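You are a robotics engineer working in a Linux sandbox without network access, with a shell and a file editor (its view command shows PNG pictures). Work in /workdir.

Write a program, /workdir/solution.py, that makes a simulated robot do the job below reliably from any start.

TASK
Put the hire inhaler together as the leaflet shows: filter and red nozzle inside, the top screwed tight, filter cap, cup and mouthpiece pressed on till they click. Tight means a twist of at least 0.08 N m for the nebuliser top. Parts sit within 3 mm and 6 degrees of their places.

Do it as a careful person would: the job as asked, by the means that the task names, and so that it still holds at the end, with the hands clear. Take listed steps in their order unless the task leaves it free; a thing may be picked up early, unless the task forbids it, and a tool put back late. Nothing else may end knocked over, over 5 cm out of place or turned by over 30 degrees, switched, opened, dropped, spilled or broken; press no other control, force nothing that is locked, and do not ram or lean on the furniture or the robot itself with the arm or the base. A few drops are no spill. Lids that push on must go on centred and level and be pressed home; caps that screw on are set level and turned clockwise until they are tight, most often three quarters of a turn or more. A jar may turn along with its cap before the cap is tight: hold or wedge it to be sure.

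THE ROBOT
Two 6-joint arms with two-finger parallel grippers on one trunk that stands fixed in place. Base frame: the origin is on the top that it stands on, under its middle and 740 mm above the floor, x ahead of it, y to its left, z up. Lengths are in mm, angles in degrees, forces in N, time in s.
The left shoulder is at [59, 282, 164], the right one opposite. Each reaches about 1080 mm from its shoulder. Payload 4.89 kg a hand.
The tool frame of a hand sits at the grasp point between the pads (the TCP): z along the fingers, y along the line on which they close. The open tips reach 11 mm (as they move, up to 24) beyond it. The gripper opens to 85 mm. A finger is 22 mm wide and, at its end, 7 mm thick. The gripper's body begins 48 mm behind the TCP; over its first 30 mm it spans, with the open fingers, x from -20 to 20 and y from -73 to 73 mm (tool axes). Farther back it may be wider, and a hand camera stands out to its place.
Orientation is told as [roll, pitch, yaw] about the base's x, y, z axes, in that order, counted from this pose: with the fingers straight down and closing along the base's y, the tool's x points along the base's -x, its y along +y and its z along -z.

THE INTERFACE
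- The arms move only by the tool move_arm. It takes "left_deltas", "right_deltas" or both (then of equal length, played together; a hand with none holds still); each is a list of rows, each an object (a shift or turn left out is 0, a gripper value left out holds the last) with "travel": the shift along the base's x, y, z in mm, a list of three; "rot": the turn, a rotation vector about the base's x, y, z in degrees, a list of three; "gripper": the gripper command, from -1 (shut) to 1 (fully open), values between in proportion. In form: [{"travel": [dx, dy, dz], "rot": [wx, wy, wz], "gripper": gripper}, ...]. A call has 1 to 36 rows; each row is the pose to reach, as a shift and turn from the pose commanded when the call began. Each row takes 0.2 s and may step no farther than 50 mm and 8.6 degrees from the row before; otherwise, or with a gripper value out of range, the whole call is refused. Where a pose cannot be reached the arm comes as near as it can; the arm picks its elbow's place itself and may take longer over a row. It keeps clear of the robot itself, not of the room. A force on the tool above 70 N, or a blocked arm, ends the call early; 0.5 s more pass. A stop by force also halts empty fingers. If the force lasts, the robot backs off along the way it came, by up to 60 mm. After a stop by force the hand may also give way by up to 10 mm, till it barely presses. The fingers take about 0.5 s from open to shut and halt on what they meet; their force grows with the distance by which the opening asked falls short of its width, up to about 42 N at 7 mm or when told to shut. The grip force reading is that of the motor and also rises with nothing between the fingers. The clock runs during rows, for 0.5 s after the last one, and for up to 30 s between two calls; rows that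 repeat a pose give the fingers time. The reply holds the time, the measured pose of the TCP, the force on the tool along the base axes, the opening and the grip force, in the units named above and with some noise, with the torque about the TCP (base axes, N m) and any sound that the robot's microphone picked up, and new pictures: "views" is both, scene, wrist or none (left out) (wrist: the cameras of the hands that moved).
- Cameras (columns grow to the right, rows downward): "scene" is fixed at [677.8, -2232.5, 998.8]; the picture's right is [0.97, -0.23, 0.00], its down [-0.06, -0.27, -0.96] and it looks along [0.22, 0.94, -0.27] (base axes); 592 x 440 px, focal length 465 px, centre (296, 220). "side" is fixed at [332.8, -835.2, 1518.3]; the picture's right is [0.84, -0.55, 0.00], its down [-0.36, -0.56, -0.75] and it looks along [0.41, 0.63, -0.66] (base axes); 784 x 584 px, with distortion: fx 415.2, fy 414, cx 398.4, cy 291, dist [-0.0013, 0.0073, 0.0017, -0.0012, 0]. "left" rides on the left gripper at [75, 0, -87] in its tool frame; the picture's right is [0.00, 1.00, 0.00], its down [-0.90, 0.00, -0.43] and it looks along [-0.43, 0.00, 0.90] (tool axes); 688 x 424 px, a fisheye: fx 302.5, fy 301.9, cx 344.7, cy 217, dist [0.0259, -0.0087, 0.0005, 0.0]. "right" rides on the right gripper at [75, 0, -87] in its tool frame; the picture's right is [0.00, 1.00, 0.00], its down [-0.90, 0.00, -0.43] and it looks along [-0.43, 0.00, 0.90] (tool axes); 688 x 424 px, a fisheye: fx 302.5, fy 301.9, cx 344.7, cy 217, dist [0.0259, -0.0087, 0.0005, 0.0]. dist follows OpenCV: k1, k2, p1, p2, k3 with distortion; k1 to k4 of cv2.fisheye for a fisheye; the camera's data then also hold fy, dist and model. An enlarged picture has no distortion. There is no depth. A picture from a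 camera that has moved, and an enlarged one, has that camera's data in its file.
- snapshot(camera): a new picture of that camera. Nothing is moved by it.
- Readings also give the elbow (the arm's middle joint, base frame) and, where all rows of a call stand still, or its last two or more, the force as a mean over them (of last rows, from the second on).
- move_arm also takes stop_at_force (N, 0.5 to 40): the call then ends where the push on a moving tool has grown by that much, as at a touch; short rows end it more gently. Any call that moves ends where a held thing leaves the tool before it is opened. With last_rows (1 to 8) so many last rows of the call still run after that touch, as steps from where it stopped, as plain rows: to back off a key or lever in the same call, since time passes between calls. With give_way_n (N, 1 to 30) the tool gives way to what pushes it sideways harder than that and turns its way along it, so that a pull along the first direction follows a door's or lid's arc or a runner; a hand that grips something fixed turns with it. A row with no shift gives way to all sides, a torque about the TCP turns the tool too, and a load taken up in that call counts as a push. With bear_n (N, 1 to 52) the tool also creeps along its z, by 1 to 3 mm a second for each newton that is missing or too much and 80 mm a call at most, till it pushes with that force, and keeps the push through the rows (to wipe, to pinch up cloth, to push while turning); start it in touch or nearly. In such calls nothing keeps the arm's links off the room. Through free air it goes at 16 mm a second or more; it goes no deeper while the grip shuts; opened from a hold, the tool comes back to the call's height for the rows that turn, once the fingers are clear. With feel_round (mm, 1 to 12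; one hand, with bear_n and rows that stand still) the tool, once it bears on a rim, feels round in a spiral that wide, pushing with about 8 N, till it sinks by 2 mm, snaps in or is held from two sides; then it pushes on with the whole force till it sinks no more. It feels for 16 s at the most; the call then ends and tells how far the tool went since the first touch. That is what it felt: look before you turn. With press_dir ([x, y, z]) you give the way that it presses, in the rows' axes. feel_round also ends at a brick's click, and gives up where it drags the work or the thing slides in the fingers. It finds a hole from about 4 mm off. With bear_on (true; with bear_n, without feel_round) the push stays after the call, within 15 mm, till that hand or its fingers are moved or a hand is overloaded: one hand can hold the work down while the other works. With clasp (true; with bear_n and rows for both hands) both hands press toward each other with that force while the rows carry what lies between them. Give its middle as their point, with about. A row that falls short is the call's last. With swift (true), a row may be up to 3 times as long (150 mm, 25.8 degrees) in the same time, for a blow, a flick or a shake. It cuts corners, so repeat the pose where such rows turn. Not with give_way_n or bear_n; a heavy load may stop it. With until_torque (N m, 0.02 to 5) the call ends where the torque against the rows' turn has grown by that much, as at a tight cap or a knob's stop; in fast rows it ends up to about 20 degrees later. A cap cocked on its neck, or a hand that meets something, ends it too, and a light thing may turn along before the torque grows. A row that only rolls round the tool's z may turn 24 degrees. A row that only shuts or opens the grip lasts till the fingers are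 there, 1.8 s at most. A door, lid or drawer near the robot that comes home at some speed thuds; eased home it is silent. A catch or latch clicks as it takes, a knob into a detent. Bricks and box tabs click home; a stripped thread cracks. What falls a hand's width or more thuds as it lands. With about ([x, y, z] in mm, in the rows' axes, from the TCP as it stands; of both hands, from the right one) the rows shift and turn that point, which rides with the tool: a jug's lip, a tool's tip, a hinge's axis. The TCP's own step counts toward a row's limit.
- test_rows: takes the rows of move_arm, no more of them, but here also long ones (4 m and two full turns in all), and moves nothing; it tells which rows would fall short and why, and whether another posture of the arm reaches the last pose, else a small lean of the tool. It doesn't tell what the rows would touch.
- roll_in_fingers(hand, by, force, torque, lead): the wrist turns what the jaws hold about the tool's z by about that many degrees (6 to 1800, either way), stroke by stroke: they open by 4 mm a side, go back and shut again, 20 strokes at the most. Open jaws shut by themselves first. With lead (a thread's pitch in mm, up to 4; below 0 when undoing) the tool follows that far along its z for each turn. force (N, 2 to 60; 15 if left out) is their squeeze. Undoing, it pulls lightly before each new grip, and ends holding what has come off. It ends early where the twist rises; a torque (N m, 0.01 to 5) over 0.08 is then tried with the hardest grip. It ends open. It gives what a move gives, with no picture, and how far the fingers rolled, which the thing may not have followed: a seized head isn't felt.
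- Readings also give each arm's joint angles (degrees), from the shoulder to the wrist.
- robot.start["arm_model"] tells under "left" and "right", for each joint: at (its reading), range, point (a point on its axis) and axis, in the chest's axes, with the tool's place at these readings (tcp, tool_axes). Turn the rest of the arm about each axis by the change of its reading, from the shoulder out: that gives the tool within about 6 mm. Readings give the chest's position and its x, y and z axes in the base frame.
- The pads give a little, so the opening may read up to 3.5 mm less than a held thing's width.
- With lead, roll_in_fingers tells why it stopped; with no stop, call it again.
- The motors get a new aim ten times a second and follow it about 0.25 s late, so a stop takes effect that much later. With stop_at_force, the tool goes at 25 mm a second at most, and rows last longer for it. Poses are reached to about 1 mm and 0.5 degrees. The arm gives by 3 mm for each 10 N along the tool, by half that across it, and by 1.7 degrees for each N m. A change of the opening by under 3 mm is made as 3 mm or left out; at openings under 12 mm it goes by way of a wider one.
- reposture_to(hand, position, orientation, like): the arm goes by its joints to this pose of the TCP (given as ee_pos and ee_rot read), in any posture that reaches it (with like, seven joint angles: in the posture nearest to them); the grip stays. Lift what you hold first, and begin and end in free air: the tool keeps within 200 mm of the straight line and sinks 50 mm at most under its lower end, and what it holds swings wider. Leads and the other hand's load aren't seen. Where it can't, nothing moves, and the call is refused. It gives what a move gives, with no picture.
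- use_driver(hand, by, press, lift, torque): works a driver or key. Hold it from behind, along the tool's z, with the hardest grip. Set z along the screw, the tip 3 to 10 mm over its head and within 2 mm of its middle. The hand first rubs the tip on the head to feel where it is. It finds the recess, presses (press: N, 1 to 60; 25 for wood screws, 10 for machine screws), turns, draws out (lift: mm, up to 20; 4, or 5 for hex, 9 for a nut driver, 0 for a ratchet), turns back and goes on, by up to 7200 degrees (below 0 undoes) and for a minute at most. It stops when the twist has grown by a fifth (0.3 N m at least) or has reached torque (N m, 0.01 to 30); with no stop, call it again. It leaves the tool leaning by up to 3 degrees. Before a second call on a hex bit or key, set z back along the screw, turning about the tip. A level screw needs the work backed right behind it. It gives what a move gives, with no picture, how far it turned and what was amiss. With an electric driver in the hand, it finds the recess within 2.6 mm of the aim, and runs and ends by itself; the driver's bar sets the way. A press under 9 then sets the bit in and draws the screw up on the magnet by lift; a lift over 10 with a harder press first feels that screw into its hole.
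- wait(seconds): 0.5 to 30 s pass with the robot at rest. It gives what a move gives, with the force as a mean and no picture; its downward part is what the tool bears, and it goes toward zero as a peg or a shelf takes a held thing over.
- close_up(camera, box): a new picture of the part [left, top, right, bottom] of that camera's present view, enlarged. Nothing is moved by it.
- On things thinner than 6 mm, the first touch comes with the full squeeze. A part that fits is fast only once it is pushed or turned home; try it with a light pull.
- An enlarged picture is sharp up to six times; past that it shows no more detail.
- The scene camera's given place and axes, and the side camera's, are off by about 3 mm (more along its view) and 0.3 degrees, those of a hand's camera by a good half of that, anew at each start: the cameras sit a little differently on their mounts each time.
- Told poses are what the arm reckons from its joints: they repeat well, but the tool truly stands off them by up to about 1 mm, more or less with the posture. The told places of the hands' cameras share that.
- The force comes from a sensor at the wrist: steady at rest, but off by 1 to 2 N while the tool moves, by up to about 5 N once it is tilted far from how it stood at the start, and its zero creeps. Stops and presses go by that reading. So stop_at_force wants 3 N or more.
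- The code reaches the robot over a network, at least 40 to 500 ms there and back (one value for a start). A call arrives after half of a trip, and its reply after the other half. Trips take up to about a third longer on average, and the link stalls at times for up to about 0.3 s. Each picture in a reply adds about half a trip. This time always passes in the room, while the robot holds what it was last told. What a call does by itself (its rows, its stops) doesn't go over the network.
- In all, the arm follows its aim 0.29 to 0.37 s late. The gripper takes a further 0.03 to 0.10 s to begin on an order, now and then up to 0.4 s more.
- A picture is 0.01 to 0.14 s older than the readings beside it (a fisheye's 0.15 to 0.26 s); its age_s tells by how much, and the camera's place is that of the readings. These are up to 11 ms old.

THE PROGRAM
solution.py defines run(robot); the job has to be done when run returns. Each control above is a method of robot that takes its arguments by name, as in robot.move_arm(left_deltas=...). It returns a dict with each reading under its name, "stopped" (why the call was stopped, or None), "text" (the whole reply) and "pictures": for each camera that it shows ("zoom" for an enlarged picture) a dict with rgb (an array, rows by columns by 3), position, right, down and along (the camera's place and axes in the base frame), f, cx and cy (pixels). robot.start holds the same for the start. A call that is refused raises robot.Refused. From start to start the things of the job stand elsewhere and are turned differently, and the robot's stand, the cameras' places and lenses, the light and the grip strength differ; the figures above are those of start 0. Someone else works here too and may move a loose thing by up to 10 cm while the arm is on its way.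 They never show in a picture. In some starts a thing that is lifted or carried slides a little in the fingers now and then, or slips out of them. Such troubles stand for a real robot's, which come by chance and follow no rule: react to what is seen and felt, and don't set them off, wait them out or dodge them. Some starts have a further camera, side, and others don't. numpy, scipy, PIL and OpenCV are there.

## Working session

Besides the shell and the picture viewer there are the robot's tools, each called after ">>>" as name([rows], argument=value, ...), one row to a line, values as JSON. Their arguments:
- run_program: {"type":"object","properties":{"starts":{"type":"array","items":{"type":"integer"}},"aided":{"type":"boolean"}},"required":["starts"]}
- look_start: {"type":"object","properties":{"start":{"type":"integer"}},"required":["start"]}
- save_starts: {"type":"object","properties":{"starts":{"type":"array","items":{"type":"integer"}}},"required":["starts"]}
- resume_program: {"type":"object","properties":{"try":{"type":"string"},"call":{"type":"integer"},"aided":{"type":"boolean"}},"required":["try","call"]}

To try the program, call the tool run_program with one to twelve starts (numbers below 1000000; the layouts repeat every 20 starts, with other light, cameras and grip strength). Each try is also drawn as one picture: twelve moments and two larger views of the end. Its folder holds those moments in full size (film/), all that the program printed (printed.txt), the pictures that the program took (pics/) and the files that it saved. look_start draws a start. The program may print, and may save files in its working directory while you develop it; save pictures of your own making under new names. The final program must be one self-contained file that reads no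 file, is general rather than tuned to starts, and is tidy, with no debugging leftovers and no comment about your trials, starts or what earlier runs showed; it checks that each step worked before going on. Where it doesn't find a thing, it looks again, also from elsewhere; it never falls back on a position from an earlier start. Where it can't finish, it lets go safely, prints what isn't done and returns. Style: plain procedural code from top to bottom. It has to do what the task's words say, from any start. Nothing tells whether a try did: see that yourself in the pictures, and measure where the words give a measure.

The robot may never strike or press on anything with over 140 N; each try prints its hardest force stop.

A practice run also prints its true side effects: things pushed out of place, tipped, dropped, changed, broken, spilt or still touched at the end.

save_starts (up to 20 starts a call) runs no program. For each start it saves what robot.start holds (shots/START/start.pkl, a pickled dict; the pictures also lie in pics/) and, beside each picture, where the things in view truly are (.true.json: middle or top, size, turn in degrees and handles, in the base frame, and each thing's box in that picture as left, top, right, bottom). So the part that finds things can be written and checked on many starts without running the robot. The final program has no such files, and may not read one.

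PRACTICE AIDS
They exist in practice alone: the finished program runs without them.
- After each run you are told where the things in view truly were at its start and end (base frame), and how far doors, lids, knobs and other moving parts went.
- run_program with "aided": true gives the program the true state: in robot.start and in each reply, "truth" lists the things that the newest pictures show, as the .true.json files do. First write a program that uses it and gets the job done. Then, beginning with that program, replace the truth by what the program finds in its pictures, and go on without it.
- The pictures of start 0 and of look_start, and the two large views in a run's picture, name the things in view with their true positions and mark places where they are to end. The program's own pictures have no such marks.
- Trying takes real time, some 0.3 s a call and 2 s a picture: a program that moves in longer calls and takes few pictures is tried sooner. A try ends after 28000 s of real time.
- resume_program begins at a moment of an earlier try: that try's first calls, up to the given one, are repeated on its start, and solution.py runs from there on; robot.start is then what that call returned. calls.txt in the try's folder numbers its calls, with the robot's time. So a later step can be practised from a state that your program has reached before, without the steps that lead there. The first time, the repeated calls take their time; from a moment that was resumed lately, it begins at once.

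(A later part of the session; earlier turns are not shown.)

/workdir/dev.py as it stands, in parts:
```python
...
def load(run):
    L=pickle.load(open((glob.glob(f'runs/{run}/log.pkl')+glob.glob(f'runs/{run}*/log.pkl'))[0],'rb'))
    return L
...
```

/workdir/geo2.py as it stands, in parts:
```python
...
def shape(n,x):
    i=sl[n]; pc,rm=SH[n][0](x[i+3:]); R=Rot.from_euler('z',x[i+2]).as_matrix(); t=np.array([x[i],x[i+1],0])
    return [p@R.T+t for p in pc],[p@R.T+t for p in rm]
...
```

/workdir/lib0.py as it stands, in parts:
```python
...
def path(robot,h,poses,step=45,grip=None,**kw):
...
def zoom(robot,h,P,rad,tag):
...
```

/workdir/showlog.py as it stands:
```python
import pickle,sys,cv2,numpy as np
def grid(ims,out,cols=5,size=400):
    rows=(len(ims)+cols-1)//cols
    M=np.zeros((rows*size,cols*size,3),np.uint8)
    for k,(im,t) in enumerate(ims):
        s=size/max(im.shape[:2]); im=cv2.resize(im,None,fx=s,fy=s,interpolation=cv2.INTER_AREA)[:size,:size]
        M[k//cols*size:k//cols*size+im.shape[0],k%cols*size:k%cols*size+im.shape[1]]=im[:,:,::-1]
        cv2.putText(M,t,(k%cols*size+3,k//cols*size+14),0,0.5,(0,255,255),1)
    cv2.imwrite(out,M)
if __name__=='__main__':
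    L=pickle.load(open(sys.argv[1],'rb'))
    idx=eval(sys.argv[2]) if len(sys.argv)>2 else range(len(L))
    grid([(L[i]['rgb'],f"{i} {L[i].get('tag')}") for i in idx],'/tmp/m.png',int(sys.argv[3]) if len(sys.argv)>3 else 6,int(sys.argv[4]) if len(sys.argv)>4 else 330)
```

>>> run_program(starts=[204,205,206,207,208,209,210,211,212,213,214,215])

```text
start 204: the program ran to its end; ended at 506 s after 268 calls; force stops 0; side effects: none; picture: runs/033_start204/film.png
truly, at the start (base frame, mm): inhaler compressor middle [299.0, 73.0, 43.0], turned 33.0 degrees; air filter middle [356.0, -94.0, 10.0], turned 50.0 degrees; nozzle insert middle [158.0, -43.0, 23.0], turned 28.0 degrees; filter cap middle [209.0, -83.0, 12.0], turned 62.0 degrees; medicine cup middle [525.0, 39.0, 25.0], turned 39.0 degrees; nebuliser top middle [421.0, 237.0, 21.0], turned 81.0 degrees; mouthpiece middle [544.0, 131.0, 19.0], turned 63.0 degrees; leaflet middle [248.0, 324.0, 133.0], turned 54.0 degrees
truly, at the end (base frame, mm): inhaler compressor middle [300.0, 73.0, 43.0], turned 33.0 degrees; nozzle insert middle [333.0, 95.0, 115.0], turned 21.0 degrees; filter cap middle [259.0, 47.0, 86.0], turned 33.0 degrees; medicine cup middle [333.0, 95.0, 99.0], turned 60.0 degrees; nebuliser top middle [333.0, 95.0, 137.0], turned -121.0 degrees; mouthpiece middle [338.0, 88.0, 161.0], turned 33.0 degrees
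The inhaler is put together.

start 205: the program ran to its end; ended at 622 s after 281 calls; force stops 0; side effects: none; picture: runs/033_start205/film.png
truly, at the start (base frame, mm): inhaler compressor middle [289.0, -9.0, 43.0], turned 146.0 degrees; air filter middle [480.0, -46.0, 10.0], turned 164.0 degrees; nozzle insert middle [396.0, -180.0, 23.0], turned 166.0 degrees; filter cap middle [306.0, -183.0, 12.0], turned 141.0 degrees; medicine cup middle [241.0, 153.0, 25.0], turned 146.0 degrees; nebuliser top middle [125.0, 49.0, 21.0], turned 111.0 degrees; mouthpiece middle [92.0, 205.0, 19.0], turned 147.0 degrees; leaflet middle [163.0, -243.0, 133.0], turned 135.0 degrees
truly, at the end (base frame, mm): inhaler compressor middle [289.0, -8.0, 43.0], turned 146.0 degrees; air filter middle [329.0, -35.0, 84.0], turned 150.0 degrees; nozzle insert middle [255.0, 14.0, 115.0], turned 172.0 degrees; filter cap middle [329.0, -35.0, 86.0], turned 148.0 degrees; medicine cup middle [255.0, 14.0, 99.0], turned 129.0 degrees; nebuliser top middle [255.0, 14.0, 137.0], turned -54.0 degrees; mouthpiece middle [260.0, 21.0, 161.0], turned 146.0 degrees
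The inhaler is put together.

start 206: the program ran to its end; ended at 523 s after 271 calls; force stops 0; side effects: none; picture: runs/033_start206/film.png
truly, at the start (base frame, mm): inhaler compressor middle [328.0, 72.0, 43.0], turned 61.0 degrees; air filter middle [217.0, -86.0, 10.0], turned 15.0 degrees; nozzle insert middle [240.0, -43.0, 23.0], turned 21.0 degrees; filter cap middle [162.0, -62.0, 12.0], turned 81.0 degrees; medicine cup middle [504.0, 173.0, 25.0], turned 40.0 degrees; nebuliser top middle [362.0, 246.0, 21.0], turned 54.0 degrees; mouthpiece middle [548.0, 96.0, 19.0], turned 61.0 degrees; leaflet middle [182.0, 257.0, 133.0], turned 52.0 degrees
truly, at the end (base frame, mm): inhaler compressor middle [329.0, 73.0, 43.0], turned 61.0 degrees; nozzle insert middle [348.0, 108.0, 115.0], turned 21.0 degrees; filter cap middle [306.0, 31.0, 86.0], turned 61.0 degrees; medicine cup middle [348.0, 108.0, 99.0], turned 51.0 degrees; nebuliser top middle [348.0, 108.0, 137.0], turned -136.0 degrees; mouthpiece middle [356.0, 104.0, 161.0], turned 61.0 degrees
The inhaler is put together.

start 207: the program ran to its end; ended at 548 s after 265 calls; force stops 0; side effects: none; picture: runs/033_start207/film.png
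truly, at the start (base frame, mm): inhaler compressor middle [316.0, 47.0, 43.0], turned 31.0 degrees; air filter middle [177.0, -73.0, 10.0], turned 73.0 degrees; nozzle insert middle [209.0, -173.0, 23.0], turned 27.0 degrees; filter cap middle [150.0, -29.0, 12.0], turned 16.0 degrees; medicine cup middle [487.0, 41.0, 25.0], turned 33.0 degrees; nebuliser top middle [433.0, 235.0, 21.0], turned 67.0 degrees; mouthpiece middle [522.0, 201.0, 19.0], turned 89.0 degrees; leaflet middle [236.0, 271.0, 133.0], turned 50.0 degrees
truly, at the end (base frame, mm): inhaler compressor middle [316.0, 47.0, 43.0], turned 30.0 degrees; air filter middle [275.0, 23.0, 84.0], turned 74.0 degrees; nozzle insert middle [351.0, 68.0, 115.0], turned 46.0 degrees; filter cap middle [275.0, 23.0, 86.0], turned 31.0 degrees; medicine cup middle [351.0, 67.0, 99.0], turned 42.0 degrees; nebuliser top middle [351.0, 67.0, 137.0], turned -120.0 degrees; mouthpiece middle [356.0, 60.0, 161.0], turned 31.0 degrees
The inhaler is put together.

start 208: the program ran to its end; ended at 592 s after 269 calls; force stops 0; side effects: none; picture: runs/033_start208/film.png
truly, at the start (base frame, mm): inhaler compressor middle [328.0, 36.0, 43.0], turned 52.0 degrees; air filter middle [254.0, -99.0, 10.0], turned 42.0 degrees; nozzle insert middle [120.0, -89.0, 23.0], turned 45.0 degrees; filter cap middle [214.0, -53.0, 12.0], turned 32.0 degrees; medicine cup middle [507.0, 154.0, 25.0], turned 47.0 degrees; nebuliser top middle [390.0, 205.0, 21.0], turned 13.0 degrees; mouthpiece middle [466.0, 237.0, 19.0], turned 40.0 degrees; leaflet middle [206.0, 246.0, 133.0], turned 43.0 degrees
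truly, at the end (base frame, mm): inhaler compressor middle [328.0, 37.0, 43.0], turned 52.0 degrees; nozzle insert middle [353.0, 69.0, 115.0], turned 39.0 degrees; filter cap middle [299.0, -1.0, 86.0], turned 54.0 degrees; medicine cup middle [353.0, 68.0, 99.0], turned 50.0 degrees; nebuliser top middle [353.0, 68.0, 137.0], turned -177.0 degrees; mouthpiece middle [360.0, 63.0, 161.0], turned 52.0 degrees
The inhaler is put together.

start 209: the program ran to its end; ended at 530 s after 265 calls; force stops 0; side effects: none; picture: runs/033_start209/film.png
truly, at the start (base frame, mm): inhaler compressor middle [337.0, 19.0, 43.0], turned 44.0 degrees; air filter middle [296.0, -145.0, 10.0], turned 33.0 degrees; nozzle insert middle [116.0, -46.0, 23.0], turned 21.0 degrees; filter cap middle [173.0, 22.0, 12.0], turned 59.0 degrees; medicine cup middle [503.0, 40.0, 25.0], turned 55.0 degrees; nebuliser top middle [444.0, 195.0, 21.0], turned 78.0 degrees; mouthpiece middle [504.0, 326.0, 19.0], turned 104.0 degrees; leaflet middle [194.0, 255.0, 133.0], turned 52.0 degrees
truly, at the end (base frame, mm): inhaler compressor middle [337.0, 20.0, 43.0], turned 45.0 degrees; air filter middle [303.0, -13.0, 84.0], turned 47.0 degrees; nozzle insert middle [365.0, 48.0, 115.0], turned 6.0 degrees; filter cap middle [303.0, -14.0, 86.0], turned 46.0 degrees; medicine cup middle [365.0, 48.0, 99.0], turned 69.0 degrees; nebuliser top middle [365.0, 48.0, 137.0], turned -106.0 degrees; mouthpiece middle [371.0, 42.0, 161.0], turned 44.0 degrees
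The inhaler is put together.

start 210: the program ran to its end; ended at 695 s after 296 calls; force stops 0; side effects: none; picture: runs/033_start210/film.png
truly, at the start (base frame, mm): inhaler compressor middle [246.0, -15.0, 43.0], turned 128.0 degrees; air filter middle [442.0, -158.0, 10.0], turned 174.0 degrees; nozzle insert middle [505.0, -98.0, 23.0], turned 124.0 degrees; filter cap middle [373.0, -194.0, 12.0], turned 163.0 degrees; medicine cup middle [259.0, 135.0, 25.0], turned 146.0 degrees; nebuliser top middle [158.0, 103.0, 21.0], turned 108.0 degrees; mouthpiece middle [81.0, 194.0, 19.0], turned 138.0 degrees; leaflet middle [206.0, -226.0, 133.0], turned 129.0 degrees
truly, at the end (base frame, mm): inhaler compressor middle [245.0, -15.0, 43.0], turned 128.0 degrees; air filter middle [275.0, -54.0, 84.0], turned 163.0 degrees; nozzle insert middle [221.0, 16.0, 115.0], turned 113.0 degrees; filter cap middle [275.0, -53.0, 86.0], turned 128.0 degrees; medicine cup middle [221.0, 17.0, 99.0], turned 121.0 degrees; nebuliser top middle [221.0, 17.0, 137.0], turned -88.0 degrees; mouthpiece middle [228.0, 22.0, 161.0], turned 128.0 degrees
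The inhaler is put together.

start 211: the program ran to its end; ended at 584 s after 280 calls; force stops 0; side effects: none; picture: runs/033_start211/film.png
truly, at the start (base frame, mm): inhaler compressor middle [138.0, 35.0, 43.0], turned -93.0 degrees; nozzle insert middle [110.0, 181.0, 23.0], turned -79.0 degrees; filter cap middle [253.0, 87.0, 12.0], turned -71.0 degrees; medicine cup middle [9.0, -109.0, 25.0], turned -80.0 degrees; nebuliser top middle [222.0, -123.0, 21.0], turned -81.0 degrees; mouthpiece middle [124.0, -151.0, 19.0], turned -63.0 degrees; leaflet middle [407.0, 129.0, 133.0], turned -92.0 degrees
truly, at the end (base frame, mm): inhaler compressor middle [138.0, 35.0, 43.0], turned -93.0 degrees; nozzle insert middle [136.0, -5.0, 115.0], turned -103.0 degrees; filter cap middle [141.0, 83.0, 86.0], turned -94.0 degrees; medicine cup middle [136.0, -5.0, 99.0], turned -105.0 degrees; nebuliser top middle [136.0, -5.0, 137.0], turned 95.0 degrees; mouthpiece middle [128.0, -5.0, 161.0], turned -94.0 degrees
The inhaler is put together.

start 212: the program ran to its end; ended at 659 s after 294 calls; force stops 0; side effects: none; picture: runs/033_start212/film.png
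truly, at the start (base frame, mm): inhaler compressor middle [281.0, 58.0, 43.0], turned 57.0 degrees; air filter middle [328.0, -107.0, 10.0], turned 79.0 degrees; nozzle insert middle [143.0, -9.0, 23.0], turned 10.0 degrees; filter cap middle [170.0, -72.0, 12.0], turned 25.0 degrees; medicine cup middle [397.0, 149.0, 25.0], turned 28.0 degrees; nebuliser top middle [475.0, 53.0, 21.0], turned 51.0 degrees; mouthpiece middle [545.0, 89.0, 19.0], turned 84.0 degrees; leaflet middle [305.0, 339.0, 133.0], turned 48.0 degrees
truly, at the end (base frame, mm): inhaler compressor middle [281.0, 58.0, 43.0], turned 57.0 degrees; nozzle insert middle [303.0, 92.0, 115.0], turned 2.0 degrees; filter cap middle [255.0, 18.0, 86.0], turned 56.0 degrees; medicine cup middle [303.0, 92.0, 99.0], turned 33.0 degrees; nebuliser top middle [303.0, 92.0, 137.0], turned -110.0 degrees; mouthpiece middle [311.0, 87.0, 161.0], turned 57.0 degrees
Trouble with the top: the fingers did not get the top.
The inhaler is put together.

start 213: the program ran to its end; ended at 498 s after 270 calls; force stops 0; side effects: none; picture: runs/033_start213/film.png
truly, at the start (base frame, mm): inhaler compressor middle [369.0, 80.0, 43.0], turned 46.0 degrees; air filter middle [350.0, -71.0, 10.0], turned 40.0 degrees; nozzle insert middle [258.0, -146.0, 23.0], turned 42.0 degrees; filter cap middle [258.0, -13.0, 12.0], turned 22.0 degrees; medicine cup middle [566.0, 87.0, 25.0], turned 69.0 degrees; nebuliser top middle [495.0, 163.0, 21.0], turned 44.0 degrees; mouthpiece middle [611.0, 182.0, 19.0], turned 63.0 degrees; leaflet middle [198.0, 249.0, 133.0], turned 41.0 degrees
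truly, at the end (base frame, mm): inhaler compressor middle [369.0, 80.0, 43.0], turned 46.0 degrees; air filter middle [336.0, 46.0, 84.0], turned 57.0 degrees; nozzle insert middle [397.0, 109.0, 115.0], turned 56.0 degrees; filter cap middle [335.0, 46.0, 86.0], turned 46.0 degrees; medicine cup middle [397.0, 109.0, 99.0], turned 83.0 degrees; nebuliser top middle [397.0, 109.0, 137.0], turned -130.0 degrees; mouthpiece middle [403.0, 103.0, 161.0], turned 45.0 degrees
The inhaler is put together.

start 214: the program ran to its end; ended at 544 s after 264 calls; force stops 0; side effects: none; picture: runs/033_start214/film.png
truly, at the start (base frame, mm): inhaler compressor middle [309.0, -28.0, 43.0], turned 145.0 degrees; air filter middle [471.0, -11.0, 10.0], turned 102.0 degrees; nozzle insert middle [403.0, -192.0, 23.0], turned 151.0 degrees; filter cap middle [363.0, -229.0, 12.0], turned 132.0 degrees; medicine cup middle [193.0, 148.0, 25.0], turned 114.0 degrees; nebuliser top middle [131.0, 47.0, 21.0], turned 158.0 degrees; mouthpiece middle [81.0, 169.0, 19.0], turned 169.0 degrees; leaflet middle [214.0, -278.0, 133.0], turned 126.0 degrees
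truly, at the end (base frame, mm): inhaler compressor middle [308.0, -27.0, 43.0], turned 145.0 degrees; air filter middle [347.0, -56.0, 84.0], turned 87.0 degrees; nozzle insert middle [275.0, -5.0, 115.0], turned 158.0 degrees; filter cap middle [347.0, -55.0, 86.0], turned 145.0 degrees; medicine cup middle [275.0, -4.0, 99.0], turned 99.0 degrees; nebuliser top middle [275.0, -4.0, 137.0], turned -14.0 degrees; mouthpiece middle [280.0, 2.0, 161.0], turned 144.0 degrees
The inhaler is put together.

start 215: the program ran to its end; ended at 506 s after 262 calls; force stops 0; side effects: none; picture: runs/033_start215/film.png
truly, at the start (base frame, mm): inhaler compressor middle [280.0, -25.0, 43.0], turned 157.0 degrees; air filter middle [465.0, -7.0, 10.0], turned 104.0 degrees; nozzle insert middle [415.0, -165.0, 23.0], turned 160.0 degrees; filter cap middle [379.0, -208.0, 12.0], turned 109.0 degrees; medicine cup middle [225.0, 133.0, 25.0], turned 136.0 degrees; nebuliser top middle [92.0, 70.0, 21.0], turned 164.0 degrees; mouthpiece middle [69.0, 157.0, 19.0], turned 167.0 degrees; leaflet middle [161.0, -235.0, 133.0], turned 140.0 degrees
truly, at the end (base frame, mm): inhaler compressor middle [279.0, -25.0, 43.0], turned 157.0 degrees; air filter middle [324.0, -44.0, 84.0], turned 93.0 degrees; nozzle insert middle [242.0, -10.0, 115.0], turned 156.0 degrees; filter cap middle [324.0, -44.0, 86.0], turned 157.0 degrees; medicine cup middle [243.0, -10.0, 99.0], turned 114.0 degrees; nebuliser top middle [243.0, -10.0, 137.0], turned -9.0 degrees; mouthpiece middle [246.0, -2.0, 161.0], turned 156.0 degrees
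The inhaler is put together.
```

```bash
cd /workdir && cmp solution.py runs/033_start215/solution.py && echo "same file" && cat > /tmp/t.py <<'E'
import sys,glob,json,os; sys.path.insert(0,'/workdir'); os.chdir('/workdir')
import numpy as np, cv2
from showlog import grid
# filter port per try, from the true end place of the cap
ports={204:(259,47),206:(306,31),208:(299,-1),211:(141,83),212:(255,18)}; ims=[]
for s,(x,y) in ports.items():
    got=[]
    for f in sorted(glob.glob(f'runs/033_start{s}/pics/*zoom.json')):
        j=json.load(open(f)); d=np.array([x,y,88])-j['position']; z=d@j['along']
        if z<=0 or np.linalg.norm(d)>190: continue
        im=cv2.imread(f[:-4]+'png')[...,::-1]; u=np.array([j['cx']+j['f']*(d@j['right'])/z,j['cy']+j['f']*(d@j['down'])/z]).astype(int)
        if not(0<u[0]<im.shape[1] and 0<u[1]<im.shape[0]): continue
        r=int(30*j['f']/z); c=cv2.copyMakeBorder(im,r,r,r,r,0)[u[1]:u[1]+2*r,u[0]:u[0]+2*r]
        got.append((c.copy(),f"{s}:{os.path.basename(f)[:3]}"))
    got=got[:9]; ims+=got+[(np.zeros((50,50,3),np.uint8),'')]*(9-len(got))
grid(ims,'/tmp/m.png',9,150)
E
python3 /tmp/t.py; cat runs/033_start*/printed.txt | sort | uniq -c
```

```text
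same file
     12 The inhaler is put together.
      1 Trouble with the top: the fingers did not get the top.
```

View /tmp/m.png

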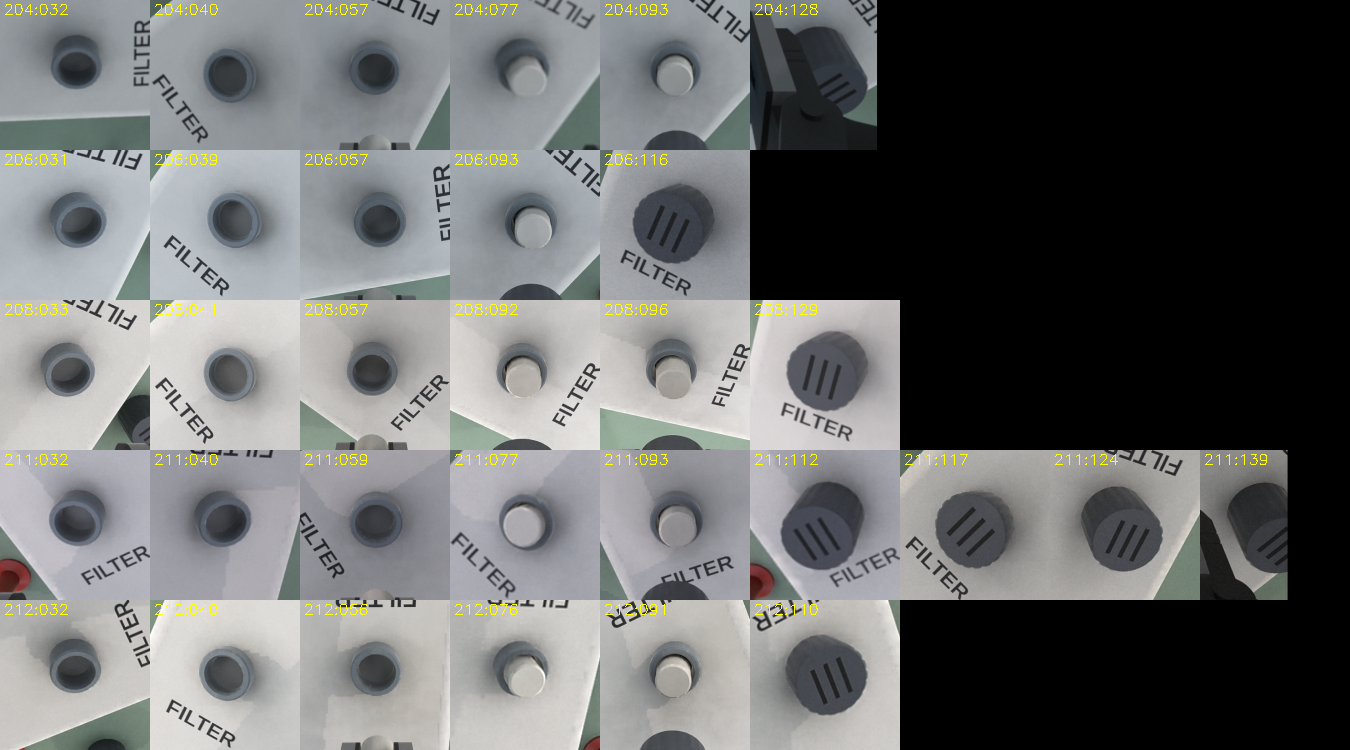

